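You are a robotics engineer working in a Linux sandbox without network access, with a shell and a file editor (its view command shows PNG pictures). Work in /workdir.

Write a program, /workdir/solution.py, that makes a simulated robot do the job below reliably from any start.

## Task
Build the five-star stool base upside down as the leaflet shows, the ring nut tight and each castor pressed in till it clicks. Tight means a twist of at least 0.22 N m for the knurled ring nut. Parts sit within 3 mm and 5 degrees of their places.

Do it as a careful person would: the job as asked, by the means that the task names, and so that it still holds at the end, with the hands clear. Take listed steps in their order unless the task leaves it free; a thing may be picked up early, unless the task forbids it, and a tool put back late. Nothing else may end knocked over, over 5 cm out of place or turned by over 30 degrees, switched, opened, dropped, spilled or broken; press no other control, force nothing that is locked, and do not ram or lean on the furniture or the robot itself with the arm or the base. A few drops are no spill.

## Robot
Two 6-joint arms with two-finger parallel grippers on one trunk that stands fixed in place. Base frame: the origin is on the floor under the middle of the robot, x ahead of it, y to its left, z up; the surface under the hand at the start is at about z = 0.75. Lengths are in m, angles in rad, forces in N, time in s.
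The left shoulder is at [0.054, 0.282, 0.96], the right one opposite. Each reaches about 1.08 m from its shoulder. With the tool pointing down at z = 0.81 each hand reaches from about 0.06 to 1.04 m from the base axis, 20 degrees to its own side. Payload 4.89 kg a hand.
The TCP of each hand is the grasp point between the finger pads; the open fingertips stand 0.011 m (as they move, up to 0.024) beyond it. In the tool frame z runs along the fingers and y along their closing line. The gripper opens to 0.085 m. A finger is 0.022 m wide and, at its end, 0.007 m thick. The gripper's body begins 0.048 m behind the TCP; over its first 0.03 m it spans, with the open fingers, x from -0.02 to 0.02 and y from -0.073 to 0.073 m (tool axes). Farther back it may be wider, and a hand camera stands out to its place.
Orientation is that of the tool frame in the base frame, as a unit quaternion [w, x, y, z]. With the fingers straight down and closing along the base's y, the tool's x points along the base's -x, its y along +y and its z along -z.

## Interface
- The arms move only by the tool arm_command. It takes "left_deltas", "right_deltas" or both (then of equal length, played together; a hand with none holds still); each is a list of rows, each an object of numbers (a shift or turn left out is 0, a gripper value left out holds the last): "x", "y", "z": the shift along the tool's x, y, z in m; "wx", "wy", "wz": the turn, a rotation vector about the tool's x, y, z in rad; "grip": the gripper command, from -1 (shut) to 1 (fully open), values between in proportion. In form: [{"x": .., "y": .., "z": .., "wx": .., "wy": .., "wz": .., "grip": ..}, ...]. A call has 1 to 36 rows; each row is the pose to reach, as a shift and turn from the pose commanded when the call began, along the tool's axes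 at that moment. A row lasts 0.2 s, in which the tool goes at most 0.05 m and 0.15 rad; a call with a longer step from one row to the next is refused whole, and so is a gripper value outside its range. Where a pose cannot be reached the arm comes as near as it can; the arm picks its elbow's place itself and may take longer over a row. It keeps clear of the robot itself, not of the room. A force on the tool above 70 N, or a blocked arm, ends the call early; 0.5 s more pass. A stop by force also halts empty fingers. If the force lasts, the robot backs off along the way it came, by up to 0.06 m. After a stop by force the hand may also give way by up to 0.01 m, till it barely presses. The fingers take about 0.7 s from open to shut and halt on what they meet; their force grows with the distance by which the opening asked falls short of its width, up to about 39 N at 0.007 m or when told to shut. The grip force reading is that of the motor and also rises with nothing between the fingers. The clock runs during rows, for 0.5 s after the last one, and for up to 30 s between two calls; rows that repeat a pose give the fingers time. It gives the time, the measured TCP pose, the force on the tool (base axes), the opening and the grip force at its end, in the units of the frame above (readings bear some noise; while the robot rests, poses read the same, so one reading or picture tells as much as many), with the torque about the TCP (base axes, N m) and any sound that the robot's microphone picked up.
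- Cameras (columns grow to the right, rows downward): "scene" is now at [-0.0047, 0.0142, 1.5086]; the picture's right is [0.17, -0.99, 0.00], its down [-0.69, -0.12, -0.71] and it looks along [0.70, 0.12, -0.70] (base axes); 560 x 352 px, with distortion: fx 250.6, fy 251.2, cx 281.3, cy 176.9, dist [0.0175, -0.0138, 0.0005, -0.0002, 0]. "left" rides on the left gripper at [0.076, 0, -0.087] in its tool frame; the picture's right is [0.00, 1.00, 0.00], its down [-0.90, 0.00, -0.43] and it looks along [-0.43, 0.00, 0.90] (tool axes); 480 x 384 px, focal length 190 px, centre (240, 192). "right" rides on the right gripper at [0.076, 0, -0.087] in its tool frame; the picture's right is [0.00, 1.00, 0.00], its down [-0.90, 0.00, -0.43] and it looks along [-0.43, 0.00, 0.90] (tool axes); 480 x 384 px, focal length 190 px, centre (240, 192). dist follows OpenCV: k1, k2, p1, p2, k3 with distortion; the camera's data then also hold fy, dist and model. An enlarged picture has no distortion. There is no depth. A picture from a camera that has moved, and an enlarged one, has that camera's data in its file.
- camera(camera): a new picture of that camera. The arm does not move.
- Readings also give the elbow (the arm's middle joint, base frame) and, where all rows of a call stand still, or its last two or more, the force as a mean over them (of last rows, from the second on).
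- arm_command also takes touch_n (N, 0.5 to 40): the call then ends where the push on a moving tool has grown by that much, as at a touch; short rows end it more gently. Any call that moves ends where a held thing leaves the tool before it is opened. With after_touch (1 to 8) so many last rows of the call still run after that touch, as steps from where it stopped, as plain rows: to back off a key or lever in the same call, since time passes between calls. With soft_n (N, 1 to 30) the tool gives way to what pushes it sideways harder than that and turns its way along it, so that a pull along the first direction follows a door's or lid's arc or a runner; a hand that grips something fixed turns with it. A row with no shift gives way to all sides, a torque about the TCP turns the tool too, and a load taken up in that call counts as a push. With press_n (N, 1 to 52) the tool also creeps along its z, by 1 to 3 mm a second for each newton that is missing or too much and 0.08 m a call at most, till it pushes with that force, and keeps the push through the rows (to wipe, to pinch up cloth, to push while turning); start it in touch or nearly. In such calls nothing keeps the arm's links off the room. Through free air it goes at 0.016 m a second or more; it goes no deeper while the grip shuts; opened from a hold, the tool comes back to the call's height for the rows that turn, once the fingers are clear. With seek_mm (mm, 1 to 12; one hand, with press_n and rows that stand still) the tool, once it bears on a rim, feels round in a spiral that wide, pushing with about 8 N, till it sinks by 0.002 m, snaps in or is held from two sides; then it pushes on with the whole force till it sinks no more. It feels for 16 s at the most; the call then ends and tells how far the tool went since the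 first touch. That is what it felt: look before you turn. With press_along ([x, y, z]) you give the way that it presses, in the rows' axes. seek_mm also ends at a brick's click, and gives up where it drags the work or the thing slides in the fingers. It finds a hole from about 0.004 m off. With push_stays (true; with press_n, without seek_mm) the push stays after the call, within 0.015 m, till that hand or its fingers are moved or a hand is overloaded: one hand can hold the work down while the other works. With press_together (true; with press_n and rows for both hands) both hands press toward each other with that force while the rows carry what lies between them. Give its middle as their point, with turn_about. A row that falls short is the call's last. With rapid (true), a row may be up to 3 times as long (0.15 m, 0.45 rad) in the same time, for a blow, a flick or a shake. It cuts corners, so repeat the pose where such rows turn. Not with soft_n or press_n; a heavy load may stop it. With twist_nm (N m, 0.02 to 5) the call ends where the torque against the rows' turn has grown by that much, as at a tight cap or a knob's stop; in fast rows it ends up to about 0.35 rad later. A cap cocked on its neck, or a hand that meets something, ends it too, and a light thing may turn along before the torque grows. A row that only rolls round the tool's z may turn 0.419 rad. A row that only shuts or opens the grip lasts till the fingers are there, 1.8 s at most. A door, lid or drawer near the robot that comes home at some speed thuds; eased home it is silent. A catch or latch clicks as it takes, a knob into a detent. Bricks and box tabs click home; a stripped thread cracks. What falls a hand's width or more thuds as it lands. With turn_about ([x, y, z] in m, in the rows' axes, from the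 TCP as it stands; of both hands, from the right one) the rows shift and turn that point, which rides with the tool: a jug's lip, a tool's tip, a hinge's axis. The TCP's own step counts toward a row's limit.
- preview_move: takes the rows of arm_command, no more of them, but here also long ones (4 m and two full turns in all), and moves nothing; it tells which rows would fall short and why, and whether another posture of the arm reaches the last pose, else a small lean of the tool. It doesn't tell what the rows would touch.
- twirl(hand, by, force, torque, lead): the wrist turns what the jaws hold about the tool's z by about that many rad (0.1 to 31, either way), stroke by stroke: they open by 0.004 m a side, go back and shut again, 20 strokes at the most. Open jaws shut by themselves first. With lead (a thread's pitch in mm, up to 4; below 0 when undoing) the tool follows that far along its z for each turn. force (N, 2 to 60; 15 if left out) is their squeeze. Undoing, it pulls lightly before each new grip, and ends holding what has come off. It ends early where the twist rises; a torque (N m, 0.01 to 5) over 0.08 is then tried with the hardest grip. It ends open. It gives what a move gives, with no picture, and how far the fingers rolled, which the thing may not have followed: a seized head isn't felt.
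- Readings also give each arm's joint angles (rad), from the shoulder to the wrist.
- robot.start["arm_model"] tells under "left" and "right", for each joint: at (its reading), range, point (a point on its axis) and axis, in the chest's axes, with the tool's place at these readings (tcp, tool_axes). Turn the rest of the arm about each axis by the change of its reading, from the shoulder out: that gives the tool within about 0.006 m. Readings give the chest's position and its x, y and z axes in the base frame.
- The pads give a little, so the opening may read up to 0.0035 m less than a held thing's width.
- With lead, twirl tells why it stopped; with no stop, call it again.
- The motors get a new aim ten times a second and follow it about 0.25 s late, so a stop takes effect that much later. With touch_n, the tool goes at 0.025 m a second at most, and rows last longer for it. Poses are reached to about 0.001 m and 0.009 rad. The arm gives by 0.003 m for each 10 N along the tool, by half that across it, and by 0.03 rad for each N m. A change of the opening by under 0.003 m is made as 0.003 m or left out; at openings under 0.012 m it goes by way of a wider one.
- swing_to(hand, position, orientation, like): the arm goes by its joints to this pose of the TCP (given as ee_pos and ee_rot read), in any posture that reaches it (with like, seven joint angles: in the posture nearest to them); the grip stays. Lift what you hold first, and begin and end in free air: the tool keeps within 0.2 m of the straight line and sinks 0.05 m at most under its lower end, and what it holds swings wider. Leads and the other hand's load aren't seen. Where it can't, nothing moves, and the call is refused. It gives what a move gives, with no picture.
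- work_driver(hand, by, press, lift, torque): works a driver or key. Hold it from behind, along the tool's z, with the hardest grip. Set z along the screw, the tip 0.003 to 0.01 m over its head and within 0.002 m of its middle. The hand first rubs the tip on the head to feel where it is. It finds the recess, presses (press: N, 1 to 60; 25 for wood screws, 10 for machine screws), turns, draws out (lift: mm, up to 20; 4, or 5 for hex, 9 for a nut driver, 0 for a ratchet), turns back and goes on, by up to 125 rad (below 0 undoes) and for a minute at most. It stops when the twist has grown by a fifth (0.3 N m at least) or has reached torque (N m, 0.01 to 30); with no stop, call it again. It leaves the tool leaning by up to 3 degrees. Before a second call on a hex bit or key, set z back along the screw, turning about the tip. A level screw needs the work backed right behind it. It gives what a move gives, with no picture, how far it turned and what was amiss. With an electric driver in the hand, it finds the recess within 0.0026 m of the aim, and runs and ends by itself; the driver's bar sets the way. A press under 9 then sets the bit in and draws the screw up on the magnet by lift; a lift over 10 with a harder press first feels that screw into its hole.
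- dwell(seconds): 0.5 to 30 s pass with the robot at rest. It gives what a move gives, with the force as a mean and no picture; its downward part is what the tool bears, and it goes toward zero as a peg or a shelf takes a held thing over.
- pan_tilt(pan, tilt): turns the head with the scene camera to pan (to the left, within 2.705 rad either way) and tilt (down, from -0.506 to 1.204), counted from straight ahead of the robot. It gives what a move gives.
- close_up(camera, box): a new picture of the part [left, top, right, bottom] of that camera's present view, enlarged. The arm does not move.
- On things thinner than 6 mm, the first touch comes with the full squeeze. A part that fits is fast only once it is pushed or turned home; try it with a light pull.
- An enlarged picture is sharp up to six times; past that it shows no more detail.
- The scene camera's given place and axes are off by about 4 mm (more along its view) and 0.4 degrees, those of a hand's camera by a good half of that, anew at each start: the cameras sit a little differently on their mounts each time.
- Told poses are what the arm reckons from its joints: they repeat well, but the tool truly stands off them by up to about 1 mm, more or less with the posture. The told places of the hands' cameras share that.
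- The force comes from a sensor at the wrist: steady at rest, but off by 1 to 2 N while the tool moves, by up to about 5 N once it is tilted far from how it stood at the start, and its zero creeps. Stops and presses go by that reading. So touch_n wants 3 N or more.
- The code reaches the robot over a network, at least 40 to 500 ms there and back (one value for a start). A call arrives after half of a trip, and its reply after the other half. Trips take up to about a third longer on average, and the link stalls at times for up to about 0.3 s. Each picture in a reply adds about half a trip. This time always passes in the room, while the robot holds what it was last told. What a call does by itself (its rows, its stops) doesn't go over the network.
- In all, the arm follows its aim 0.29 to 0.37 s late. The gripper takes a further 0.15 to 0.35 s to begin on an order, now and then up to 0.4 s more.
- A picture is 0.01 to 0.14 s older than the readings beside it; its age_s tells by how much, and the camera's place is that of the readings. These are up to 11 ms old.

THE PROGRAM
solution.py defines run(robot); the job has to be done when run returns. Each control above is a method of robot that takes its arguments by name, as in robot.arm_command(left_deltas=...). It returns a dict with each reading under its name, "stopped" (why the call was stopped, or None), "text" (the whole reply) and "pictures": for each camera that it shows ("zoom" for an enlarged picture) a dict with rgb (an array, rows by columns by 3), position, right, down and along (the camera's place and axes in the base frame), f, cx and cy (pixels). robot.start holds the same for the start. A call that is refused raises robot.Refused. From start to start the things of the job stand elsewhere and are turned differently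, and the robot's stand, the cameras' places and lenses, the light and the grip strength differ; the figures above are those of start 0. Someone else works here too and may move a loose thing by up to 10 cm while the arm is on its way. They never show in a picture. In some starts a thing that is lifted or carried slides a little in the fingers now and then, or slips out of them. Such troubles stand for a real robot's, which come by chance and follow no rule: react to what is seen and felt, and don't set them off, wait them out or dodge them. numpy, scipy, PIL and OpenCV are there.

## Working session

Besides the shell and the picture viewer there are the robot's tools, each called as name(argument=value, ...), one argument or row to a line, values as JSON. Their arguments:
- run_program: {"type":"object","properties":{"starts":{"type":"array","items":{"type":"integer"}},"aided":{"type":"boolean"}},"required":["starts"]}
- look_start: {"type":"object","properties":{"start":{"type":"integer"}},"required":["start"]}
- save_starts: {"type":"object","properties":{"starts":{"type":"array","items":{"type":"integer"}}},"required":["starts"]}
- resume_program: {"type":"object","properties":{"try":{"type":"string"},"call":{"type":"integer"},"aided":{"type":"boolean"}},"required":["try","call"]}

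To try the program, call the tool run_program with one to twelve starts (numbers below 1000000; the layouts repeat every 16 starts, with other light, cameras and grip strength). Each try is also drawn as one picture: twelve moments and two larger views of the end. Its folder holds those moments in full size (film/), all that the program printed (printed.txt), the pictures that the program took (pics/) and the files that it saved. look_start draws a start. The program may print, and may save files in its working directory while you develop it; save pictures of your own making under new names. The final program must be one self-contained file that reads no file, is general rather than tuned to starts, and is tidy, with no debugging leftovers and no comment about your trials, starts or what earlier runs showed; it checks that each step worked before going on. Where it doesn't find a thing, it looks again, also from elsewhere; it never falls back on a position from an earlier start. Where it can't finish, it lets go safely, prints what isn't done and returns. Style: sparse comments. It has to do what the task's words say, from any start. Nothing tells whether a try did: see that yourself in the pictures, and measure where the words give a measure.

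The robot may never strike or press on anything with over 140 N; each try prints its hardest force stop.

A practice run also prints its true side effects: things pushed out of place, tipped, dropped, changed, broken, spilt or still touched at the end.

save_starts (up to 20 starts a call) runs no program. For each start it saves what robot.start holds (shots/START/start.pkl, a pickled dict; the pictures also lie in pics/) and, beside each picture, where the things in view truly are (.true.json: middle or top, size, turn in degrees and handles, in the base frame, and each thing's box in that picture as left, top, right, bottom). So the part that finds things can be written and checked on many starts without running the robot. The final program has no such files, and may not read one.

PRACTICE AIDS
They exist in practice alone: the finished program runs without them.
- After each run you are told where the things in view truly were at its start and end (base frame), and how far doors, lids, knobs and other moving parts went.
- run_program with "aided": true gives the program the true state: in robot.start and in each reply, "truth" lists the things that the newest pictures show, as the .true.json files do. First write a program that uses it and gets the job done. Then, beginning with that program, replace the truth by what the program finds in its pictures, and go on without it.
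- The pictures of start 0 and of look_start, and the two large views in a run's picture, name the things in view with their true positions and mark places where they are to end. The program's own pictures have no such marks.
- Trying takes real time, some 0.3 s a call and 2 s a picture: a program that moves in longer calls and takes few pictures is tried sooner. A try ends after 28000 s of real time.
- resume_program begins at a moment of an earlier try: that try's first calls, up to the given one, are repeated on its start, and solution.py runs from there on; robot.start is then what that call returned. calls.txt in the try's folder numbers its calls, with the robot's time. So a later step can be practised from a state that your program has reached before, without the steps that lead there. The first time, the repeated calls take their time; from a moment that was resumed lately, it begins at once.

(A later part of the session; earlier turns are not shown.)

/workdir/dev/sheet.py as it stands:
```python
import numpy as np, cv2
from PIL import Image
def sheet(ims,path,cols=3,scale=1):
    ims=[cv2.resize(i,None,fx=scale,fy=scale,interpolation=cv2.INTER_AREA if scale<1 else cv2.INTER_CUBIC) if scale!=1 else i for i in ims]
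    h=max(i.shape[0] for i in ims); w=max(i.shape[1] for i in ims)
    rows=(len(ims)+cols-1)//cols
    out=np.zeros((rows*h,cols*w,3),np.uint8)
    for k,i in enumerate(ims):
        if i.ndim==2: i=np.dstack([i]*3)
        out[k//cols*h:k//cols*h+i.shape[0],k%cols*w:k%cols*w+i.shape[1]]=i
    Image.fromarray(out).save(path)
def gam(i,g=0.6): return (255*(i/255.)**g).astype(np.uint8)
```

```bash
cd /workdir && cat src/50_arm.py src/60_plan.py dev/hooks.py dev/full.py build.py dev/ed.py dev/rec.py
```

```text
# ---------------------------------------------------------------- arms

DOWN = np.diag([-1.0, 1, -1, 1])
OPEN = 85.2
Posture = namedtuple('Posture', 'slack roll links')


class Setback(Exception):
    """A step did not work, and may be tried again."""


def fingertip(gap):
    """How far the fingertips stand beyond the TCP."""
    return np.sqrt(57.15 ** 2 - (gap / 2 - 5.9) ** 2) - 32.85


class Gripper(Shape):
    middle, radius = np.array([0, 0, -25.0]), 90.0
    BODY = [(0, 0, -120, 44), (0, 0, -175, 48), (-42, 0, -103, 24), (82, 0, -101, 23), (52, 0, -110, 18)]

    def __init__(self, gap):
        self.side, self.tip = gap / 2, fingertip(gap)
        finger = [(x, out, back, 0) for x in (-11, -4, 4, 11) for out, back in
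                  [(0, 0), (7, 0), (14, 7), (5, 12), (14, 18), (5, 26), (14, 32)]]
        finger += [(x, out, back, 7) for x in (-10, 10) for out, back in [(12, 48), (26, 57), (28, 80)]]
        balls = [(x, s * (self.side + out), self.tip - back, r) for x, out, back, r in finger for s in (-1, 1)]
        self.balls = np.array(balls + [(0, y, -70, 24) for y in (-25, 25)] + self.BODY)

    def solid(self, x, y, z):
        out, back = np.abs(y) - self.side, self.tip - z
        return joined(common(np.abs(x) - 11.5, slab(out, 0, 15), slab(back, 0, 50)),
                      common(np.abs(x) - 19, out - 36, 36 - back, self.side * (34 - back) / 60 - out),
                      common(np.abs(x) - 30, np.abs(y) - 45, z + 48))


class Hand:
    def __init__(self, robot, name, side):
        self.robot, self.name, self.side = robot, name, side
        self.base = np.array([60, 420 * side, 960])
        self.mount, self.cast = np.eye(4), None
        self.calibrated = self.parked = False
        self.load = self.hold = None
        self.read(robot.start)
        self.lens = robot.start['pictures'][name]
        self.camera = inv(self.pose) @ camera_pose(self.lens)

    def read(self, reply):
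        w, x, y, z = reply[self.name + '_ee_rot']
        self.pose = frame(*Rotation.from_quat([x, y, z, w]).as_matrix().T,
                          1000 * np.array(reply[self.name + '_ee_pos']))
        self.gap = 1000 * reply[self.name + '_finger_gap']
        self.force = np.array(reply[self.name + '_contact_force'])
        self.torque = np.array(reply[self.name + '_wrist_torque'])
        self.reply = reply
        if self.load:
            self.load.pose = self.pose @ self.hold

    def wrist(self, origins, axes):
        """The wrist's middle, the axis of the arm's pitch joints, and that of its fifth joint."""
        wrist = origins - 242 * axes - self.base
        bearing = (np.arctan2(wrist[:, 1], wrist[:, 0])
                   + self.side * np.arcsin(np.minimum(134 / norm(wrist[:, :2], axis=1), 1)))
        pitch = np.column_stack([-np.sin(bearing), np.cos(bearing), 0 * bearing])
        return wrist, pitch, unit(np.cross(axes, pitch))

    def posture(self, poses):
        """For a stack of poses: the reach to spare, the last joint's angle, and points of the links."""
        x, z = poses[:, :3, 0], poses[:, :3, 2]
        wrist, pitch, fifth = self.wrist(poses[:, :3, 3], z)
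        bend = wrist - 100 * fifth
        end = bend + 134 * self.side * pitch
        span = norm(end, axis=1, keepdims=True)
        elbow = end / 2 + np.cross(end / span, pitch) * np.sqrt(np.maximum(408.5 ** 2 - span ** 2 / 4, 0))
        links = [wrist, bend, (bend + end) / 2, end, (3 * end + elbow) / 4, (end + elbow) / 2]
        roll = np.arctan2((np.cross(z, fifth) * x).sum(axis=1), -(fifth * x).sum(axis=1))
        return Posture(817 - span[:, 0], roll, np.stack(links, axis=1) + self.base)

    def route(self, goal):
        """Close-set poses from here to the goal, within the last joint's range."""
        ends = np.array([self.pose, goal])
        rolls = self.posture(ends).roll
        way, swing = norm(goal[:3, 3] - self.pose[:3, 3]), norm(goal[:3, 2] - self.pose[:3, 2])
        rows = int(max(way / 44, np.hypot(1.25 * swing, np.ptp(rolls)) / 0.125)) + 1
        origins, z, roll = (np.linspace(a, b, 3 * rows + 1) for a, b in (ends[:, :3, 3], ends[:, :3, 2], rolls[:, None]))
        z = unit(z)
        fifth = self.wrist(origins, z)[2]
        x = np.cross(z, fifth) * np.sin(roll) - fifth * np.cos(roll)
        return np.array([frame(*columns) for columns in zip(x, np.cross(z, x), z, origins)])

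    def move(self, *poses, gap=None, pace=48.0, swing=0.145, **options):
        """Goes through the poses, by at most pace and swing a row. Tells whether it got there unstopped."""
        path = [self.pose]
        for pose in poses:
            start = path[-1]
            way, spin = pose[:3, 3] - start[:3, 3], rotvec(inv(start) @ pose)
            count = int(max(norm(way) / pace, norm(spin) / swing)) + 1
            path += [shift(way * k / count) @ start @ turn(spin * k / count) for k in range(1, count + 1)]
        for first in range(0, len(path) - 1, 36):
            steps = inv(path[first]) @ path[first + 1:first + 37]
            rows = [dict(zip(('x', 'y', 'z', 'wx', 'wy', 'wz'), np.r_[step[:3, 3] / 1000, rotvec(step)].tolist()))
                    for step in steps]
            if gap is not None:
                rows[0]['grip'] = float(np.clip(2 * gap / OPEN - 1, -1, 1))
            self.read(self.robot.arm_command(**{self.name + '_deltas': rows}, **options))
            if self.reply['stopped']:
                return False
        return True

    def grip(self, gap):
        self.move(self.pose, gap=gap)

    def align(self, pose):
        for _ in range(3):
            if not self.move(pose):
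                return False
            if np.abs(pose[:2, 3] - self.pose[:2, 3]).max() < 0.6:
                break
        return norm(pose[:3, 3] - self.pose[:3, 3]) < 3

    def look(self, points=None):
        """A picture of the camera's whole field, or enlarged to these points."""
        if points is None:
            picture = self.robot.camera(camera=self.name)['pictures'][self.name]
        else:
            size = np.array(np.shape(self.lens['rgb'])[1::-1])
            local = apply(inv(self.pose @ self.camera @ self.mount), points)
            pixels = np.clip(local[:, :2] / np.maximum(local[:, 2:], 1) * self.lens['f'] + size / 2, 0, size)
            half = size / 2 * max((np.ptp(pixels, axis=0) / size).max(), 0.2)
            centre = np.clip((pixels.min(axis=0) + pixels.max(axis=0)) / 2, half, size - half)
            box = np.clip([centre - half, centre + half], 0, size).ravel().tolist()
            picture = self.robot.close_up(camera=self.name, box=box)['pictures']['zoom']
        view = View(picture, self)
        view.screens = [(Gripper(self.gap), self.pose)]
        return view


# ---------------------------------------------------------------- grips and their choice

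Grip = namedtuple('Grip', 'pose width cost')
Seat = namedtuple('Seat', 'parent place')
Plan = namedtuple('Plan', 'cost hand thing grip opening seat goal')


def pinch(contact, attitude, width, depth, cost=0.0, aside=0.0):
    """A grip, in the part's frame, whose fingertips reach that deep past the point of contact."""
    return Grip(shift(contact) @ attitude @ shift(aside, 0, depth - fingertip(width)), width, cost)


def tilted(degrees):
    return DOWN @ turn(Y * degrees * DEG)


def rim_grips(width, height, floor, cost=0.0):
    return [pinch(Z * height, spin @ tilted(tilt), width,
                  (height - floor - 11 * abs(np.sin(tilt * DEG))) / np.cos(tilt * DEG), cost + abs(tilt) / 20)
            for spin in spins(15) for tilt in (0, -10, 10, -20, 20, -30, 30, -40, 40)]


def tread_grips():
    """Grips across the wheels' rims, for a castor that lies on its side."""
    for face, bearing, tilt, depth, flip in product((-1, 1), range(-180, 180, 20), (0, 15, 30, 42, 52),
                                                    (12, 2), spins(180)):
        skew = min(abs(bearing), 180 - abs(bearing))
        if skew <= 60:
            attitude = turn(Y * bearing * DEG) @ turn(X * face * 90 * DEG) @ turn(Z * face * 90 * DEG)
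            closing = attitude[:3, 1] * -np.sign(attitude[2, 1].round(3))
            hood, other = 29.3 * np.cos(max(8 - skew, 0) * DEG), max(29.3 * np.cos((8 + skew) * DEG), 25)
            yield pinch(CASTOR.middle + closing * (hood - other) / 2, attitude @ tilted(tilt) @ flip,
                        hood + other, depth, 1.5 + skew / 60 + (12 - depth) / 20)


PRESS_GRIP = pinch(Z * 58, DOWN, 49, 15)
GRIPS = {
    HUB: rim_grips(44.8, 54, 41),
    LEG: [pinch((x, 0, 19), tilted(tilt), 28.3, 11, abs(x - 105) / 30 + abs(tilt) / 20)
          for x in (105, 88, 125) for tilt in (0, -15, 15, -30, 30)],
    PLATE: rim_grips(55.4, 12, 5.5),
    NUT: rim_grips(56.5, 10, 3) + rim_grips(56.5, 10, 5.5, 1.0),
    SLEEVE: [pinch(Z * 21.75, spin @ tilted(tilt), 23, 5, abs(aside) / 20, aside=aside)
             for spin in spins(15) for tilt in range(-50, 51, 10) for aside in ((0, -5, 5) if abs(tilt) > 25 else (0,))],
    CASTOR: [PRESS_GRIP, *tread_grips()] + [pinch(CASTOR.middle, spin @ tilted(tilt), 49, 13, 1 + side)
                                            for side, spin in enumerate(spins(180)) for tilt in range(-162, 163, 9)],
}
SEATS = {
    LEG: (HUB, spins(72)),
    PLATE: (HUB, [shift(Z * 36)]),
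    NUT: (PLATE, [shift(Z * 16)]),
    SLEEVE: (LEG, [shift(193, 0, 13.8)]),
    CASTOR: (SLEEVE, [shift(Z * 4.4)]),
}


def squared_up(thing):
    """The thing's pose; a round one's is turned about its axis till its y axis is level."""
    if not thing.shape.round or tilt_of(thing.pose) < 3 * DEG:
        return thing.pose
    z = thing.pose[:3, 2]
    y = unit(np.cross(Z, z))
    return frame(np.cross(y, z), y, z, thing.pose[:3, 3])


class Planner:
    def __init__(self, bench, hands):
        self.bench, self.hands = bench, hands
        self.site = None

    def clearance(self, hand, poses, gap, skip=()):
        balls = Gripper(gap).balls
        return np.minimum(self.bench.room(apply(poses, balls[:, :3]), skip, balls[:, 3]).min(axis=1),
                          self.bench.room(hand.posture(poses).links, skip, 68.0).min(axis=1))

    def strain(self, hand, poses, rise=50):
        """How awkward these poses are for the arm; infinite where it can't work in them."""
        low, high = hand.posture(poses), hand.posture(shift(Z * rise) @ poses)
        slack, tilt = np.minimum(low.slack, high.slack), np.pi - tilt_of(poses)
        cost = (tilt / 0.7) ** 2 + np.maximum(1 - slack / 40, 0) + np.maximum(np.abs(low.roll) - 2.4, 0) * 2
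        return np.where((slack > 8) & (np.abs(low.roll) < 2.95) & (tilt < 56 * DEG), cost, np.inf)

    def effort(self, hand, poses, width, skip):
        """The cost of opening and shutting round that width at each pose, and the opening to use."""
        cost, opening = self.strain(hand, poses), np.zeros(len(poses))
        able = np.isfinite(cost)
        if able.any():
            shut, narrow, wide = (self.clearance(hand, poses[able], width + play, skip) for play in (0, 8, 18))
            roomy = wide > np.minimum(shut, 4)
            room = np.minimum(shut, narrow)
            cost[able] += np.where(room > 1, 3 / np.maximum(room, 1), np.inf) + 0.5 * ~roomy
            opening[able] = width + np.where(roomy, 18, 8)
        return cost, opening

    def picks(self, hand, thing):
        """Plans without a goal yet, cheapest first."""
        grips = GRIPS[thing.shape]
        thing.pose = squared_up(thing)
        poses = thing.pose @ np.array([grip.pose for grip in grips])
        slant = np.abs(poses[:, 2, 1])
        keep = np.flatnonzero(slant < (0.2 if thing.shape.round else 0.45))
        plans = []
        for width in {grips[k].width for k in keep}:
            alike = [k for k in keep if grips[k].width == width]
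            cost, opening = self.effort(hand, poses[alike], width, [thing])
            cost += 2 * slant[alike] + np.maximum(-poses[alike, 2, 0], 0) + 3 * self.bench.failures(thing) + hand.parked
            cost += 0.1 * np.abs(hand.posture(poses[alike]).roll - hand.posture(hand.pose[None]).roll)
            plans += [Plan(c + grips[k].cost, hand, thing, grips[k], o, None, None)
                      for k, c, o in zip(alike, cost, opening) if np.isfinite(c)]
        return sorted(plans, key=lambda plan: plan.cost)

    def best(self, things, goals):
        """The cheapest plan for one of the things and one of the goals, each a cost, a seat and a pose."""
        best = Plan(np.inf, *[None] * 6)
        picks = [pick for hand in self.hands for thing in things for pick in self.picks(hand, thing) if goals]
        costs = np.array([cost for cost, _, _ in goals])
        poses = np.array([shift(Z * 10 * bool(seat)) @ pose for _, seat, pose in goals])
        for pick in sorted(picks, key=lambda plan: plan.cost):
            if pick.cost >= best.cost:
                break
            hand, tools = pick.hand, poses @ pick.grip.pose
            roll = hand.posture(tools).roll - hand.posture((pick.thing.pose @ pick.grip.pose)[None]).roll
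            across = -hand.side * poses[:, 1, 3] * (goals[0][1] is not None)
            base = pick.cost + costs + 0.1 * np.abs(roll) + (across - across.min()) / 250
            least = base + self.strain(hand, tools)
            hopeful = [k for k in np.argsort(least)[:24] if least[k] < best.cost - 0.3]
            if hopeful:
                cost = base[hopeful] + self.effort(hand, tools[hopeful], pick.grip.width, [pick.thing])[0]
                if cost.min() < best.cost:
                    _, seat, goal = goals[hopeful[cost.argmin()]]
                    best = pick._replace(cost=cost.min(), seat=seat, goal=goal)
        return best if best.hand else None

    def choose_site(self):
        """A place for the star, clear of the boards, where the left hand reaches every leg and socket."""
        hub, boards = self.bench.all(HUB)[0], self.bench.all(LEG_BOARD, CASTOR_BOARD)
        between = np.mean([board.pose[:3, 3] for board in boards], axis=0)
        front = min(apply(board.pose, board.shape.hull)[:, 0].min() for board in boards)
        sites = [shift(between[0] + x, between[1] + y, TABLE) @ spin
                 for x in range(-80, 1, 10) for y in range(-40, 61, 20) for spin in spins(4, 72)]

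        def cost(site):
            legs = site @ np.array(spins(72))
            tools = np.vstack([legs @ GRIPS[LEG][0].pose, legs @ shift(193, 0, 20) @ PRESS_GRIP.pose])
            sockets = apply(legs, (193, 0, 4))
            room = min(board.shape.distance(board.pose, sockets).min() for board in boards)
            return (self.strain(self.hands[0], tools).max() + max(60 - room, 0) / 15
                    + max(front - sockets[:, 0].min(), 0) / 20 + norm(site[:3, 3] - hub.pose[:3, 3]) / 1000)

        self.site = min(sites, key=cost)
        log('site', self.site[:3, 3], rotvec(self.site)[2] / DEG, cost(self.site))  # DEV

    def from_star(self, points):
        """How far the points are from where the whole star stands or is to stand."""
        site = next((hub.pose for hub in self.bench.seated(HUB)), self.site)
        points = points * (1, 1, 0) + Z * (TABLE + 10)
        return joined(HUB.distance(site, points) - 15, *(LEG.distance(site @ spin, points) for spin in spins(72)))

    def in_the_way(self):
        return [thing for thing in self.bench.loose(PLATE, NUT, SLEEVE, CASTOR)
                if self.from_star(apply(thing.pose, thing.shape.hull)).min() < 22]

    def to_seat(self, things):
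        shape = things[0].shape
        if shape is HUB:
            return self.best(things, [(0, None, self.site @ spin) for spin in spins(72)])
        holder, places = SEATS[shape]
        seats = [Seat(parent, place) for parent in self.bench.seated(holder) for place in places
                 if not any(other.seat.parent is parent and np.allclose(other.seat.place, place)
                            for other in self.bench.seated(shape))]
        return self.best(things, [(0, seat, seat.parent.pose @ seat.place @ spin)
                                  for seat in seats for spin in spins(360 if shape is LEG else 15)])

    def spots(self, thing):
        """Free places on the bench between the boards, each with a cost."""
        spots = self.site[:3, 3] + disc(260, 25)
        spots = spots[spots[:, 0] > self.site[0, 3] - 150 + thing.shape.radius]
        others = [other.shape.distance(other.pose, spots + Z * z) for other in self.bench.things
                  for z in (4, 25) if other is not thing]
        room = joined(self.from_star(spots), *others) - min(thing.shape.radius, 50)
        cost = 30 / np.maximum(room, 1) + norm(spots - self.hands[0].base, axis=1) / 400
        return [(cost[k], spots[k]) for k in np.argsort(cost) if room[k] > 24]

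    def aside(self, things):
        """A plan that lays one of the things on a free place, from where the left hand can take it."""
        for thing in sorted(things, key=self.bench.failures):
            shape, goals, taken = thing.shape, [], []
            for cost, spot in self.spots(thing):
                if all(norm(spot - other) > 70 for other in taken):
                    taken.append(spot)
                    outward = unit(spot - self.hands[0].base)
                    for (k, rest), spin in product(enumerate(shape.rests[:2 if shape.round else 4]), spins(15)):
                        pose = spin @ rest @ shift(-shape.middle)
                        goals.append((cost + 0.7 * k + 2 * outward @ pose[:3, 2], None,
                                      shift(spot - Z * shape.bottom(pose)) @ pose))
            if plan := self.best([thing], goals):
                return plan



# DEV HOOKS
import pickle, time, base64
np.set_printoptions(precision=2, suppress=True, linewidth=200)
RECORDS, CALLS, LOG = [], [0], open('log.txt', 'w')
SHAPES = {s.name: s for s in (*KIT, LEAFLET, LEG_BOARD, CASTOR_BOARD)}
CLOCK, TRUTH = [0], []
def log(*a):
    print(f'[{CALLS[0]} t{CLOCK[0]:.0f} c{time.process_time():.0f}]', *[round(float(x), 2) if isinstance(x, (float, np.floating)) else x for x in a], file=LOG, flush=True)
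def note(thing, view, match):
    if match.pose is None: return log('  see', thing.shape.name, 'nothing')
    d = apply(match.pose, thing.shape.middle) - thing.middle
    log('  see#%d' % len(RECORDS), thing.shape.name, round(match.score, 2), 'moved', d, rotvec(match.pose @ inv(thing.pose)) / DEG, 'at', match.pose[:3, 3], 'tilt', tilt_of(match.pose) / DEG)
    RECORDS.append(dict(call=view.call, shape=thing.shape.name, before=thing.pose, pose=match.pose, score=match.score, mount=view.hand.mount, cast=view.hand.cast,
                        pic=view.meta, screens=[(getattr(s, 'name', None) or 2 * s.side, p) for s, p in view.screens]))
    pickle.dump(RECORDS, open('records.pkl', 'wb'))
_vi = View.__init__
def _view_init(self, picture, hand):
    _vi(self, picture, hand); self.call = CALLS[0]; self.meta = {k: v for k, v in picture.items() if k != 'rgb'}
View.__init__ = _view_init
class Spy:
    def __init__(s, r): s._r = r; s.start = r.start; s.Refused = r.Refused
    def __getattr__(s, n):
        def f(**k):
            CALLS[0] += 1
            out = getattr(s._r, n)(**k)
            CLOCK[0] = out.get('clock', CLOCK[0])
            if out.get('stopped'): log('   STOP', n, out['stopped'].replace('the force on the tool changed by as much as was asked', 'TOUCH').split('; the commanded pose now')[0][:400])
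            extra = {k: v for k, v in out.items() if k not in s._r.start and k not in ('stopped', 'text', 'pictures', 'truth', 'taken') and not any(w in k for w in ('mean force', 'joints allow', 'of its own', 'stopped in row', '_ee_', 'contact_force', 'wrist_torque', 'finger_gap', 'grasp_force', 'joint angles', 'elbow', 'chest', 'head pan', 'clock'))}
            if extra: log('   EXTRA', n, str(extra)[:400])
            if 'truth' in out and n in ('camera', 'close_up'):
                TRUTH.append((CALLS[0], out['truth'])); pickle.dump(TRUTH, open('truth.pkl', 'wb'))
            return out
        return f
def checkpoint(job, name=''):
    T = job.bench.things
    state = dict(things=[(t.shape.name, t.pose, t.seat and (t.seat.parent and T.index(t.seat.parent), t.seat.place), {k: v for k, v in vars(t).items() if k not in ('shape', 'pose', 'seat')}) for t in T],
                 hands=[(h.mount, h.cast, h.calibrated, h.camera, {k: v for k, v in h.lens.items() if k != 'rgb'}) for h in job.hands], site=job.planner.site, poses=[(h.pose, h.parked) for h in job.hands], call=CALLS[0])
    pickle.dump(state, open('cp%d.pkl' % CALLS[0], 'wb'))
def restore(robot, blob):
    state = pickle.loads(base64.b64decode(blob)); CALLS[0] = state['call']; log('RESUMED', CALLS[0])
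    robot.start = dict(robot.start, pictures={n: dict(h[4], rgb=np.zeros((384, 480, 3))) for n, h in zip(('left', 'right'), state['hands'])})
    job = Job(robot); T = job.bench.things
    for n, p, s, extra in state['things']: T.append(Thing(SHAPES[n], p)); vars(T[-1]).update(extra)
    for t, (n, p, s, _) in zip(T, state['things']): t.seat = s and Seat(None if s[0] is None else T[s[0]], s[1])
    for h, s in zip(job.hands, state['hands']):
        h.mount, h.cast, h.calibrated, h.camera = s[:4]
    return job
_run = run
def run(robot):
    t = time.time(); _run(Spy(robot)); log('END real', time.time() - t)
"""build.py [dev SCRIPT [checkpoint.pkl]]  -> solution.py"""
import sys,glob,base64
src=''.join(open(f).read() for f in sorted(glob.glob('/workdir/src/[0-8]*.py')))
if len(sys.argv)>1:
    src+=open('/workdir/dev/hooks.py').read()
    src+='STATE = %r\n'%(base64.b64encode(open(sys.argv[3],'rb').read()) if len(sys.argv)>3 else None)
    src+=open('/workdir/dev/'+sys.argv[2]).read()
else:
    src=''.join(l for l in src.splitlines(True) if not l.rstrip().endswith('# DEV')).rstrip()+'\n'
open('/workdir/solution.py','w').write(src)
compile(src,'solution.py','exec')
def sub(f,*pairs):
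    f='/workdir/src/'+f
    import glob; f=glob.glob(f+'*')[0]
    s=open(f).read()
    for a,b in zip(pairs[::2],pairs[1::2]):
        if isinstance(a,tuple):
            assert s.count(a[0])==1,(f,a,s.count(a[0]))
            i=s.index(a[0]);j=s.index(a[1],i) if a[1] else len(s);s=s[:i]+b+s[j:];continue
        assert s.count(a)==1,(f,a,s.count(a))
        s=s.replace(a,b)
    open(f,'w').write(s)
from off import *
import os
SH={s.name:s for s in (*KIT,LEAFLET,LEG_BOARD,CASTOR_BOARD)}
def rundir(r): return glob.glob(f'/workdir/runs/{r}*')[0]
def records(r): return pickle.load(open(rundir(r)+'/records.pkl','rb'))
import json,functools
@functools.cache
def index(r): return [(f[:-4]+'png',json.load(open(f))) for f in sorted(glob.glob(rundir(r)+'/pics/*.json')) if 'true' not in f]
def view_of(r,R):
    P=R['pic']
    f=min(index(r),key=lambda e:norm(np.array(e[1]['position'])-P['position'])*1000+abs(e[1].get('f',0)-P['f'])+abs(e[1]['cx']-P['cx'])+abs(e[1]['cy']-P['cy'])+abs(e[1].get('age_s',0)-P.get('age_s',0)))[0]
    v=View(dict(R['pic'],rgb=np.array(Image.open(f).convert('RGB'))),types.SimpleNamespace(mount=R['mount'],cast=R['cast'],load=None))
    v.screens=[(SH[s] if isinstance(s,str) else Gripper(s),p) for s,p in R['screens']]
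    return v
if __name__=='__main__':
    r=sys.argv[1];A=records(r);ims=[]
    for k in map(int,sys.argv[2:]):
        R=A[k];v=view_of(r,R);ims.append(overlay(v,[(SH[R['shape']],R['pose'])],text=f"{k} {R['shape']} {R['score']:.2f}"))
    sheet(ims,'../pics/a.png',3 if len(ims)>4 else 2,1 if len(ims)>4 else 1.4)
```

```bash
cd /workdir && ls runs | tail -8; grep -n "carry castor" runs/017_start17/log.txt | head; awk '/carry castor/{f=1} f' runs/017_start17/log.txt | grep -v cand | cut -c1-260 | head -70
```

```text
015_start28
015_start29
015_start30
015_start31
016_start17
016_start19
017_start17
017_start19
259:[305 t540 c84] carry castor right cost 0.21 [ 820.29 -113.83  820.15] to seat [792.98  39.52 767.49] tilts 2.24 0.0
[305 t540 c84] carry castor right cost 0.21 [ 820.29 -113.83  820.15] to seat [792.98  39.52 767.49] tilts 2.24 0.0
[308 t546 c84]   grip 48.7 49 [0.3 0.  0.6]
[311 t550 c84]   see#110 castor 0.88 moved [ 0.35 -0.75 -1.99] [-0.34 -0.21  0.34] at [792.97  38.31 800.12] tilt 0.5
[311 t550 c84]   see#111 sleeve 0.89 moved [-0.72  0.03  0.03] [-0.  0. -0.] at [792.26  39.55 763.12] tilt 0.0
[311 t550 c84]   off [ 0.71 -1.25 32.6 ] [ 0.17 -0.47  0.  ]
[313 t551 c85]   see#112 castor 0.78 moved [-0.15  1.43  2.31] [ 0.07  0.26 -0.03] at [791.65  41.06 793.56] tilt 0.67
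[313 t551 c85]   see#113 sleeve 0.84 moved [0.21 0.3  0.02] [-0. -0. -0.] at [792.48  39.85 763.14] tilt 0.0
[313 t551 c85]   off [-0.83  1.21 26.02] [-0.62  0.25  0.  ]
[315 t553 c85]   see#114 castor 0.8 moved [ 0.14 -0.02 -0.54] [ 0.05  0.02 -0.03] at [792.72  39.78 790.52] tilt 0.31
[315 t553 c85]   see#115 sleeve 0.77 moved [-0.23  0.13  0.01] [-0. -0. -0.] at [792.25  39.98 763.16] tilt 0.0
[315 t553 c85]   off [ 0.47 -0.2  22.97] [ 0.19 -0.24 -0.  ]
[317 t556 c85]   enter [ 0.59  0.32 12.18] [-0.4 -0.2 -0.1] -0.5
[318 t557 c85]    STOP arm_command stopped in row 1 (right hand): TOUCH
[318 t557 c85]   down [ 0.49 -0.26  3.27] [ 0.  -0.3  1.5]
[319 t558 c85]   swivelled [ 0.39 -0.26  7.67] [ 0.  -0.4  0.5] [ 0.01 -0.08  0.01]
[320 t560 c85]   press 10 [ 0.75 -0.1   6.87] [-0.8 -0.8  9.1]
[321 t562 c85]   press 20 [ 0.93 -0.07  6.47] [-0.7 -0.9 18. ]
[322 t564 c85]    EXTRA arm_command {'heard': 'snap'}
[322 t564 c85]   press 30 [ 1.08 -0.18  5.37] [-3.8 -3.  29.9]
[323 t566 c85]   press 40 [1.3  0.21 5.07] [-4.8 -2.9 39. ]
[324 t568 c85]   press 50 [ 1.65  0.43 -2.83] [-6.2 -3.9 45.2]
[327 t571 c86]   see#116 castor 0.89 moved [-0.15 -0.55  8.72] [-1.1   0.1   0.21] at [793.59  38.72 768.77] tilt 1.29
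[327 t571 c86] SETBACK a castor did not click
[344 t590 c87]   star 0.71 [-0.23  0.18  0.  ] 0.0
[344 t590 c87]   see#117 leg 0.82 moved [ 2.62 -2.42  0.02] [ 0.    0.   -0.91] at [741.36 228.47 748.99] tilt 0.0
[344 t590 c87]   see#118 leg 0.79 moved [ 0.52 -0.39  0.01] [-0.   -0.    0.18] at [741.22 225.33 749.47] tilt 0.0
[344 t590 c87]   see#119 leg 0.69 moved [ 1.97 -1.35  0.02] [ 0.   -0.    0.18] at [742.89 227.07 748.92] tilt 0.0
[344 t590 c87]   see#120 leg 0.78 moved [3.06 0.62 0.03] [-0.    0.    0.19] at [739.1  228.54 748.94] tilt 0.0
[344 t590 c87]   see#121 leg 0.75 moved [0.87 1.01 0.02] [-0.    0.   -0.42] at [738.61 225.89 749.44] tilt 0.0
[346 t595 c88]   see#122 castor 0.9 moved [ 0.14 -2.45 -2.99] [-8.7  -2.79  0.16] at [796.69  28.27 764.21] tilt 10.42
[349 t602 c88]   grip 48.7 49 [-0.3  0.3  0.6]
[350 t602 c88]   swivelled [  4.34 -12.75   1.04] [-0.5  0.3  0.6] [-0.05 -0.05  0.03]
[351 t604 c88]   press 10 [  4.44 -12.75   1.04] [-2.2  1.1  9.9]
[352 t606 c88]   press 20 [  4.54 -12.75   1.04] [-4.3  2.2 18.9]
[353 t608 c88]   press 30 [  4.64 -12.85   0.94] [-6.5  3.1 29.8]
[354 t610 c88]   press 40 [  5.19 -13.15   0.64] [-7.   2.5 38.1]
[355 t612 c88]   press 50 [  5.66 -14.13  -3.05] [-11.6   4.9  50.7]
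[358 t615 c89]   see#123 castor 0.89 moved [-0.55  0.76  4.29] [  20.41  -65.66 -166.17] at [812.19 -19.91 785.03] tilt 33.65
[358 t615 c89] SETBACK a castor did not click
[375 t636 c90]   star 0.72 [ 0.29 -0.16  0.  ] 0.0
[375 t636 c90]   see#124 leg 0.78 moved [-0.12 -0.16  0.01] [0.   0.   0.01] at [741.55 228.17 749.  ] tilt 0.0
[375 t636 c90]   see#125 leg 0.76 moved [-0.22 -0.08  0.  ] [ 0.  -0.   0.1] at [741.29 224.9  749.47] tilt 0.0
[375 t636 c90]   see#126 leg 0.73 moved [-0.04 -0.05  0.01] [ 0.   -0.   -0.05] at [743.04 226.89 748.93] tilt 0.0
[375 t636 c91]   see#127 leg 0.78 moved [ 0.02 -0.02  0.02] [-0.    0.   -0.08] at [739.5  228.23 748.96] tilt 0.0
[375 t636 c91]   see#128 leg 0.73 moved [ 0.4  -0.2   0.05] [-0.   -0.    0.14] at [739.02 225.45 749.48] tilt 0.0
[377 t643 c92]   see#129 castor 0.94 moved [-0.91  1.21 -0.32] [-15.51  48.94 172.49] at [793.81  40.23 766.3 ] tilt 0.5
[381 t656 c92]   grip 49.2 49 [0.  0.2 2.9]
[382 t657 c92]   swivelled [ 0.55 -0.52  3.08] [0.1 0.1 3.8] [-0.09  0.13  0.22]
[383 t659 c92]   press 10 [ 0.45 -0.52  3.08] [-0.4  0.6  8.9]
[384 t661 c92]   press 20 [ 0.78 -0.63  2.98] [-2.8  1.6 19.5]
[385 t663 c92]   press 30 [ 1.09 -0.69  2.79] [-5.4  3.  30.6]
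[386 t665 c92]   press 40 [ 1.7  -0.92  2.5 ] [-8.7  4.7 39.4]
[387 t666 c92]   press 50 [ 2.58 -2.45 -4.29] [-10.    4.4  50.1]
[390 t670 c92]   see#130 castor 0.88 moved [-0.94  0.53  6.94] [0.26 0.58 0.53] at [794.13  39.01 765.99] tilt 0.26
[390 t670 c92] SETBACK a castor did not click
[407 t689 c94]   star 0.73 [ 0.02 -0.22  0.  ] 0.0
[407 t689 c94]   see#131 leg 0.77 moved [-0.21  0.24  0.01] [-0.    0.   -0.06] at [741.28 228.09 749.  ] tilt 0.0
[407 t689 c94]   see#132 leg 0.8 moved [0.16 0.03 0.01] [-0. -0. -0.] at [741.47 224.7  749.48] tilt 0.0
[407 t689 c94]   see#133 leg 0.73 moved [-0.21  0.35  0.03] [ 0.   -0.    0.07] at [742.98 226.97 748.96] tilt 0.0
[407 t689 c94]   see#134 leg 0.77 moved [-0.15 -0.07  0.02] [-0.    0.   -0.08] at [739.46 227.81 748.98] tilt 0.0
[407 t689 c94]   see#135 leg 0.76 moved [ 0.15 -0.14  0.04] [-0.   -0.    0.11] at [738.97 225.03 749.52] tilt 0.0
[409 t695 c94]   see#136 castor 0.9 moved [-0.19  0.3   0.37] [-1.14 -0.27 -0.07] at [794.54  37.85 766.08] tilt 1.4
[412 t701 c95]   grip 48.7 49 [0.2 0.3 0.7]
[413 t702 c95]   swivelled [ 0.91 -2.55  2.82] [-0.3  0.   0.4] [-0.05  0.03  0.19]
[414 t703 c95]   press 10 [ 0.91 -2.55  2.82] [-2.2  1.   9.6]
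[415 t705 c95]   press 20 [ 0.83 -2.67  2.82] [-4.6  2.2 20.2]
[416 t707 c95]   press 30 [ 1.03 -2.75  2.72] [-7.1  3.2 29.4]
[417 t709 c95]   press 40 [ 1.65 -3.09  2.34] [-10.6   4.9  40. ]
[418 t711 c95]   press 50 [ 2.93 -4.3  -3.32] [-10.9   4.1  50.4]
[421 t714 c96]   see#137 castor 0.87 moved [-0.38 -0.01  5.9 ] [  15.74  -53.04 -170.62] at [813.11 -20.42 784.97] tilt 33.54
```

```bash
cd /workdir && awk '/carry castor/{f=1} f' runs/017_start19/log.txt | grep -v cand | cut -c1-260 | head -70; cat dev/off.py
```

```text
[304 t588 c79] carry castor right cost 4.53 [ 599.05 -217.53  783.01] to seat [782.15  39.57 767.82] tilts 42.0 48.0
[307 t595 c79]   grip 57.5 58.03 [-0.6  0.   0.3]
[310 t601 c80]   see#107 castor 0.91 moved [ 0.68 -0.42 -0.41] [-0.1   0.03 -0.17] at [783.97  38.73 801.83] tilt 0.05
[310 t601 c80]   see#108 sleeve 0.9 moved [ 0.15 -0.5  -0.02] [0. 0. 0.] at [782.3   39.08 763.41] tilt 0.0
[310 t601 c80]   off [ 1.67 -0.35 34.03] [-0.02  0.05  0.  ]
[312 t602 c80]   see#109 castor 0.89 moved [-0.2  -0.14  0.26] [ 0.18  0.07 -0.14] at [781.97  39.3  791.27] tilt 0.16
[312 t602 c80]   see#110 sleeve 0.77 moved [ 0.27 -0.56  0.  ] [0. 0. 0.] at [782.57  38.52 763.41] tilt 0.0
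[312 t602 c80]   off [-0.6   0.79 23.47] [ 0.16 -0.02 -0.  ]
[314 t605 c80]   enter [ 0.14 -0.71 13.38] [ 0.3  1.4 -0.3] -0.7
[315 t607 c80]    STOP arm_command stopped in row 1 (right hand): TOUCH
[315 t607 c80]   down [-0.07 -0.3   1.87] [0.9 0.8 1.9]
[320 t621 c80]   see#111 castor 0.89 moved [ 0.19  1.02 -1.52] [0.5  0.1  0.58] at [782.71  39.62 768.08] tilt 0.18
[323 t628 c80]   grip 48.8 49 [-0.3 -0.2  0.2]
[324 t632 c80]   swivelled [1.13 0.46 4.37] [-0.5  2.5  1.7] [-0.01  0.03  0.02]
[325 t634 c80]   press 10 [1.35 0.25 4.07] [-2.8  4.9  9.9]
[326 t636 c80]   press 20 [1.61 0.79 3.68] [-2.8  4.4 18.7]
[327 t638 c80]    EXTRA arm_command {'heard': 'snap'}
[327 t638 c80]   press 30 [1.35 0.88 2.88] [-5.5  7.1 29.9]
[328 t640 c80]   press 40 [2.02 0.76 2.48] [-8.3  8.2 39. ]
[329 t642 c80]   press 50 [ 3.03 -1.67 -3.7 ] [-9.9  4.9 50. ]
[332 t646 c81]   see#112 castor 0.85 moved [-1.27  0.88  6.04] [10.01  3.61  0.06] at [780.75  47.61 769.54] tilt 9.8
[332 t646 c81] SETBACK a castor did not click
[349 t667 c82]   star 0.76 [ 0.58 -1.08  0.  ] 0.0
[349 t667 c82]   see#113 leg 0.66 moved [-0.09  1.35  0.01] [-0.   -0.    1.49] at [721.36 222.76 749.55] tilt 0.0
[349 t667 c82]   see#114 leg 0.78 moved [ 0.1  -0.85  0.02] [ 0.   -0.    0.25] at [728.93 226.18 749.22] tilt 0.0
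[349 t667 c82]   see#115 leg 0.91 moved [ 2.08 -0.73  0.01] [0.   0.   0.21] at [727.87 227.26 749.02] tilt 0.0
[349 t667 c82]   see#116 leg 0.79 moved [2.16 1.17 0.02] [-0.   0.  -0.7] at [726.65 226.62 748.82] tilt 0.0
[349 t667 c82]   see#117 leg 0.72 moved [-0.92  0.4   0.  ] [-0.   -0.    0.67] at [727.97 224.42 748.83] tilt 0.0
[351 t673 c83]   see#118 castor 0.94 moved [-2.46 -1.03  0.2 ] [  5.46 -16.83 177.87] at [793.29   9.49 765.76] tilt 1.56
[355 t686 c83]   grip 49.3 49 [1.5 0.2 0.5]
[356 t691 c83]    STOP arm_command stopped in row 19 (left hand): the held thing left the tool; the commanded pose is now the measured one
[356 t691 c83]   swivelled [-25.73  15.2    3.18] [3.6 1.  0.1] [ 0.08  0.02 -0.04]
[357 t693 c83]   press 10 [-25.33  14.8  -21.92] [ 0.8 -0.8  1. ]
[358 t695 c83]   press 20 [-23.68  14.21 -39.63] [ 7.8 -2.8  6.3]
[359 t697 c83]   press 30 [-24.93  14.55 -53.95] [-5.5  0.4 29. ]
[360 t699 c83]   press 40 [-24.93  14.55 -53.95] [-8.9  2.  40.3]
[361 t701 c83]   press 50 [-24.93  14.55 -53.95] [-11.3   3.3  49.4]
[364 t705 c84]   see#119 castor 0.29 moved [-17.95   4.65  23.37] [3.93 8.62 2.23] at [733.17  61.84 736.02] tilt 7.94
[364 t705 c84] SETBACK a castor did not click
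[381 t728 c85] SETBACK the base was not found
[396 t746 c86] SETBACK the base was not found
[397 t751 c86] END real 880.88
import glob,pickle,time,sys,types
src=''.join(open(f).read() for f in sorted(glob.glob('/workdir/src/[0-8]*.py')))
open("/workdir/dev/sol.py","w").write(src+"\nlog=print\ndef note(*a):pass\ndef checkpoint(*a):pass\n")
from sol import *
from sheet import *
np.set_printoptions(precision=2,suppress=True,linewidth=200)
def load(run):
    S=pickle.load(open(glob.glob(f'/workdir/runs/{run}/shots.pkl')[0],'rb'))
    H={h:types.SimpleNamespace(mount=np.eye(4),name=h) for h in('left','right')}
    V=[View(s,H[s['hand']]) for s in S]
    for v,s in zip(V,S):v.name=s['name']
    return V
def overlay(v,items,g=.8,text=''):
    im=gam(v.rgb.astype(np.uint8),g).copy()
    for shape,pose in items:
        e=v.visible(shape,pose)
        if not len(e):continue
        p,u,n=v.trace(pose,e);f=v.edges_near(u,n,max(1.3,.55*v.scale(p[0])))[1]
        for a,b in zip(u,f): cv2.circle(im,tuple((a*16).astype(int)),11,(0,255,0) if b else (255,0,255),-1,cv2.LINE_AA,4)
    cv2.putText(im,text,(4,16),0,.5,(255,255,0),1)
    return im
def classes(v):
    im=np.zeros(v.rgb.shape,np.uint8)
    for k,c in dict(green=(0,120,0),wood=(200,160,80),red=(255,0,0),orange=(255,128,0),blue=(0,0,255),dark=(0,0,0),light=(255,255,255)).items(): im[v.colours[k]]=c
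    im[v.colours['dark']&v.colours['light']]=128
    return im
```

```bash
cd /workdir && for s in 17 19; do awk '/carry ring nut/{f=1} /carry sleeve/{f=0} f' runs/017_start$s/log.txt | grep -v cand | grep -v "see#.* leg"| cut -c1-200 | head -60; echo; done; cd dev; python3 rec.py 017_start17 109 110 112 114 116 122
```

```text
[160 t305 c71] carry ring nut left cost 2.62 [978.19 494.26 765.94] to seat [736.69 227.8  800.94] tilts 10.0 10.0
[163 t311 c71]   grip 55.7 56.5 [-0.2 -0.7  0.1]
[166 t316 c71]   see#54 ring nut 0.87 moved [ 0.33 -0.07 -0.72] [-0.29 -0.21 -0.  ] at [736.23 228.72 831.11] tilt 0.28
[166 t316 c72]   see#55 retaining plate 0.83 moved [ 0.26 -0.17  0.13] [-0. -0. -0.] at [736.94 227.64 785.06] tilt 0.0
[166 t316 c72]   off [-0.71  1.08 30.05] [-0.16 -0.23 -0.  ]
[168 t317 c72]   see#56 ring nut 0.84 moved [-0.35  0.49 -0.06] [0.39 0.44 0.02] at [736.27 228.28 819.05] tilt 0.41
[168 t317 c72]   see#57 retaining plate 0.86 moved [0.   0.15 0.06] [-0. -0. -0.] at [736.95 227.79 785.12] tilt 0.0
[168 t317 c72]   off [-0.68  0.49 17.93] [ 0.14  0.39 -0.  ]
[171 t320 c72]   enter [-0.02 -0.37 12.05] [-0.2 -0.8 -0.5] -0.5
[172 t322 c72]    STOP arm_command stopped in row 1 (left hand): TOUCH
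[172 t322 c72]   down [-0.34 -0.22  7.96] [-0.8 -1.   1.2]
[176 t327 c72]   see#58 ring nut 0.92 moved [-0.3   0.25  0.31] [0.23 0.21 0.  ] at [736.28 227.85 809.39] tilt 0.0
[176 t327 c72]   see#59 retaining plate 0.88 moved [-0.45  0.03  0.16] [-0. -0. -0.] at [736.5  227.82 785.28] tilt 0.0
[179 t331 c72]   nut 16.27 56.4 [-0.1 -0.2  0. ] [0.01 0.   0.01]
[185 t346 c72]   see#60 ring nut 0.89 moved [ 0.4   0.15 -0.68] [ 0.  0. -0.] at [736.22 228.03 806.29] tilt 0.0
[185 t346 c73]   see#61 retaining plate 0.89 moved [ 0.05  0.08 -0.11] [-0. -0. -0.] at [736.54 227.9  785.17] tilt 0.0
[188 t350 c73]   nut 9.43 55.7 [ 0.3 -0.4  0.1] [0.03 0.05 0.  ]
[194 t365 c73]   see#62 ring nut 0.9 moved [ 0.42 -0.11  0.27] [ 0.  0. -0.] at [736.69 228.   803.87] tilt 0.0
[194 t365 c73]   see#63 retaining plate 0.88 moved [ 0.42  0.   -0.06] [-0. -0.  0.] at [736.97 227.9  785.12] tilt 0.0
[196 t368 c73]   nut 4.6 56.9 [-2.8 -0.8  0.7] [-0.06  0.21  0.02]
[201 t384 c73]   see#64 ring nut 0.88 moved [ 0.45 -0.48  0.12] [-0.  0. -0.] at [737.57 227.52 801.36] tilt 0.0
[201 t384 c73]   see#65 retaining plate 0.85 moved [ 0.91 -0.49 -0.01] [ 0. -0.  0.] at [737.88 227.41 785.1 ] tilt 0.0
[205 t389 c73]   nut -0.55 56.9 [0.5 0.3 2.5] [-0.02  0.11  0.01]
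[208 t401 c73]    STOP arm_command stopped in row 12 (left hand): the torque grew by the amount asked; the commanded pose is now the measured one
[208 t401 c73]   twist [-0.14  0.07 -0.11] [0.]
[209 t402 c73]    EXTRA arm_command {'left_still pressing with': 12}
[210 t403 c73]    EXTRA arm_command {'left_still pressing with': 12}
[210 t403 c73]   twist [-2.6  0.2 12.1] [0.41 0.   0.18] [0.67] [737.9 227.4 823.4]
[211 t404 c73]    EXTRA arm_command {'left_still pressing with': 12}
[211 t404 c73]   twist [-1.6 -0.1 10.3] [0.37 0.11 0.39] [-0.33] [738.2 227.4 823.3]
[212 t405 c73]    EXTRA arm_command {'left_still pressing with': 12}
[212 t405 c73]   twist [ 0.   1.1 11.9] [0.05 0.06 0.38] [-1.51] [738.2 227.3 823.3]
[213 t406 c73]    EXTRA arm_command {'left_still pressing with': 12}
[213 t406 c73]   twist [-0.1 -0.1 11.7] [ 0.48 -0.05  0.45] [-2.52] [738.2 227.3 823.2]
[214 t408 c73]    EXTRA arm_command {'left_still pressing with': 12}
[214 t408 c73]   twist [ 0.  -2.1 11.9] [-0.07 -0.03  0.47] [-4.] [738.2 227.4 823.1]
[217 t410 c74]   see#66 ring nut 0.94 moved [ 0.31  0.37 -0.55] [-0. -0. -0.] at [738.78 227.4  800.79] tilt 0.0
[219 t414 c74]   star 0.75 [ 2.66 -0.63  0.  ] -1.0
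[221 t419 c75]   see#72 sleeve 0.92 moved [ 0.16 -0.12 -1.5 ] [ 0.  0. -0.] at [778.41 -46.29 757.51] tilt 0.0

[159 t326 c68] carry ring nut left cost 4.11 [1035.32  534.27  756.95] to seat [727.05 229.43 801.17] tilts 20.0 20.0
[162 t333 c68]   grip 56.5 56.5 [ 0.3 -1.4 -0.7]
[165 t338 c68]   see#53 ring nut 0.9 moved [ 0.36 -0.15 -1.17] [ 0.12 -0.29 -0.  ] at [726.14 229.35 829.5 ] tilt 0.27
[165 t338 c68]   see#54 retaining plate 0.92 moved [ 0.2 -0.2 -0. ] [ 0.  0. -0.] at [727.25 229.23 785.17] tilt 0.0
[165 t338 c68]   off [-1.11  0.11 28.33] [ 0.2  -0.18  0.  ]
[169 t341 c68]   see#55 ring nut 0.9 moved [0.46 0.09 0.14] [-0.06 -0.01  0.  ] at [727.08 229.78 819.1 ] tilt 0.23
[169 t341 c68]   see#56 retaining plate 0.89 moved [ 0.04  0.22 -0.1 ] [0. 0. 0.] at [727.29 229.45 785.07] tilt 0.0
[169 t341 c68]   off [-0.21  0.33 18.03] [-0.09  0.21  0.  ]
[171 t344 c68]   enter [ 0.21  0.43 12.08] [ 0.5 -0.8 -0.9] -0.2
[172 t345 c68]    STOP arm_command stopped in row 1 (left hand): TOUCH
[172 t345 c68]   down [ 0.31 -0.08  8.  ] [-0.7 -0.9 -0.7]
[176 t354 c68]   see#57 ring nut 0.93 moved [-0.37  0.06  0.36] [0.06 0.47 0.  ] at [727.17 229.44 809.44] tilt 0.0
[176 t354 c68]   see#58 retaining plate 0.88 moved [-0.38  0.7   0.03] [ 0. -0. -0.] at [726.91 230.16 785.11] tilt 0.0
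[178 t358 c68]   nut 16.48 55.3 [ 0.5 -0.6  2.1] [0.07 0.11 0.01]
[184 t374 c68]   see#59 ring nut 0.94 moved [ 0.09 -0.43 -0.06] [ 0.  0. -0.] at [726.88 229.72 806.83] tilt 0.0
[184 t374 c69]   see#60 retaining plate 0.87 moved [-0.25  0.21 -0.01] [ 0. -0. -0.] at [726.66 230.36 785.1 ] tilt 0.0
[186 t378 c69]   nut 10.94 56.8 [ 0.8 -0.3 -0.8] [0.04 0.1  0.02]
[192 t394 c69]   see#61 ring nut 0.97 moved [ 0.18 -0.1   0.04] [-0.  0. -0.] at [726.8  229.83 804.28] tilt 0.0
[192 t394 c69]   see#62 retaining plate 0.88 moved [-0.08  0.12  0.01] [0. 0. 0.] at [726.59 230.48 785.11] tilt 0.0
[194 t398 c69]   nut 5.62 56.8 [ 0.2 -0.3  0.5] [0.02 0.02 0.  ]
[200 t414 c69]   see#63 ring nut 0.94 moved [-0.94 -0.96 -0.12] [-0. -0. -0.] at [725.79 228.99 801.59] tilt 0.0
[200 t414 c69]   see#64 retaining plate 0.91 moved [-1.01 -2.35 -0.08] [0. 0. 0.] at [725.58 228.14 785.03] tilt 0.0
[202 t418 c69]   nut -0.04 55.3 [1.5 3.1 1.5] [ 0.05 -0.11  0.  ]
[205 t430 c69]    STOP arm_command stopped in row 11 (left hand): the torque grew by the amount asked; the commanded pose is now the measured one
[205 t430 c69]   twist [-0.33 -0.37 -0.08] [0.07]
[206 t431 c69]    EXTRA arm_command {'left_still pressing with': 12}
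[207 t432 c69]    EXTRA arm_command {'left_still pressing with': 12}
[207 t432 c69]   twist [-0.8  1.2 13.9] [-0.82  0.27  0.17] [6.54] [726.3 226.8 823.5]
[208 t434 c69]    EXTRA arm_command {'left_still pressing with': 12}
[208 t434 c69]   twist [ 0.  -2.1  9.9] [ 0.73 -0.25 -0.23] [5.52] [726.2 226.5 823.4]
[209 t435 c69]    EXTRA arm_command {'left_still pressing with': 12}
[209 t435 c69]   twist [ 1.3 -3.8 10.8] [ 0.97 -0.26 -0.04] [4.12] [726.  226.5 823. ]
[210 t436 c69]    EXTRA arm_command {'left_still pressing with': 12}
[210 t436 c69]   twist [-2.  -0.9 13.4] [-0.77  0.31  0.35] [3.85] [726.  226.5 822.6]
[211 t438 c69]    EXTRA arm_command {'left_still pressing with': 12}
[211 t438 c69]   twist [ 0.7 -0.8 12.5] [-0.39  0.28  0.67] [2.64] [726.1 226.5 822.5]
[214 t440 c69]   see#65 ring nut 0.96 moved [ 1.38 -0.05 -0.74] [-0. -0.  0.] at [726.15 226.59 800.77] tilt 0.0
[216 t444 c70]   star 0.78 [ 0.87 -2.16  0.  ] -1.0
[218 t450 c71]   see#71 sleeve 0.95 moved [ 1.99 -0.54 -1.9 ] [0. 0. 0.] at [ 755.59 -103.72  757.07] tilt 0.0
```

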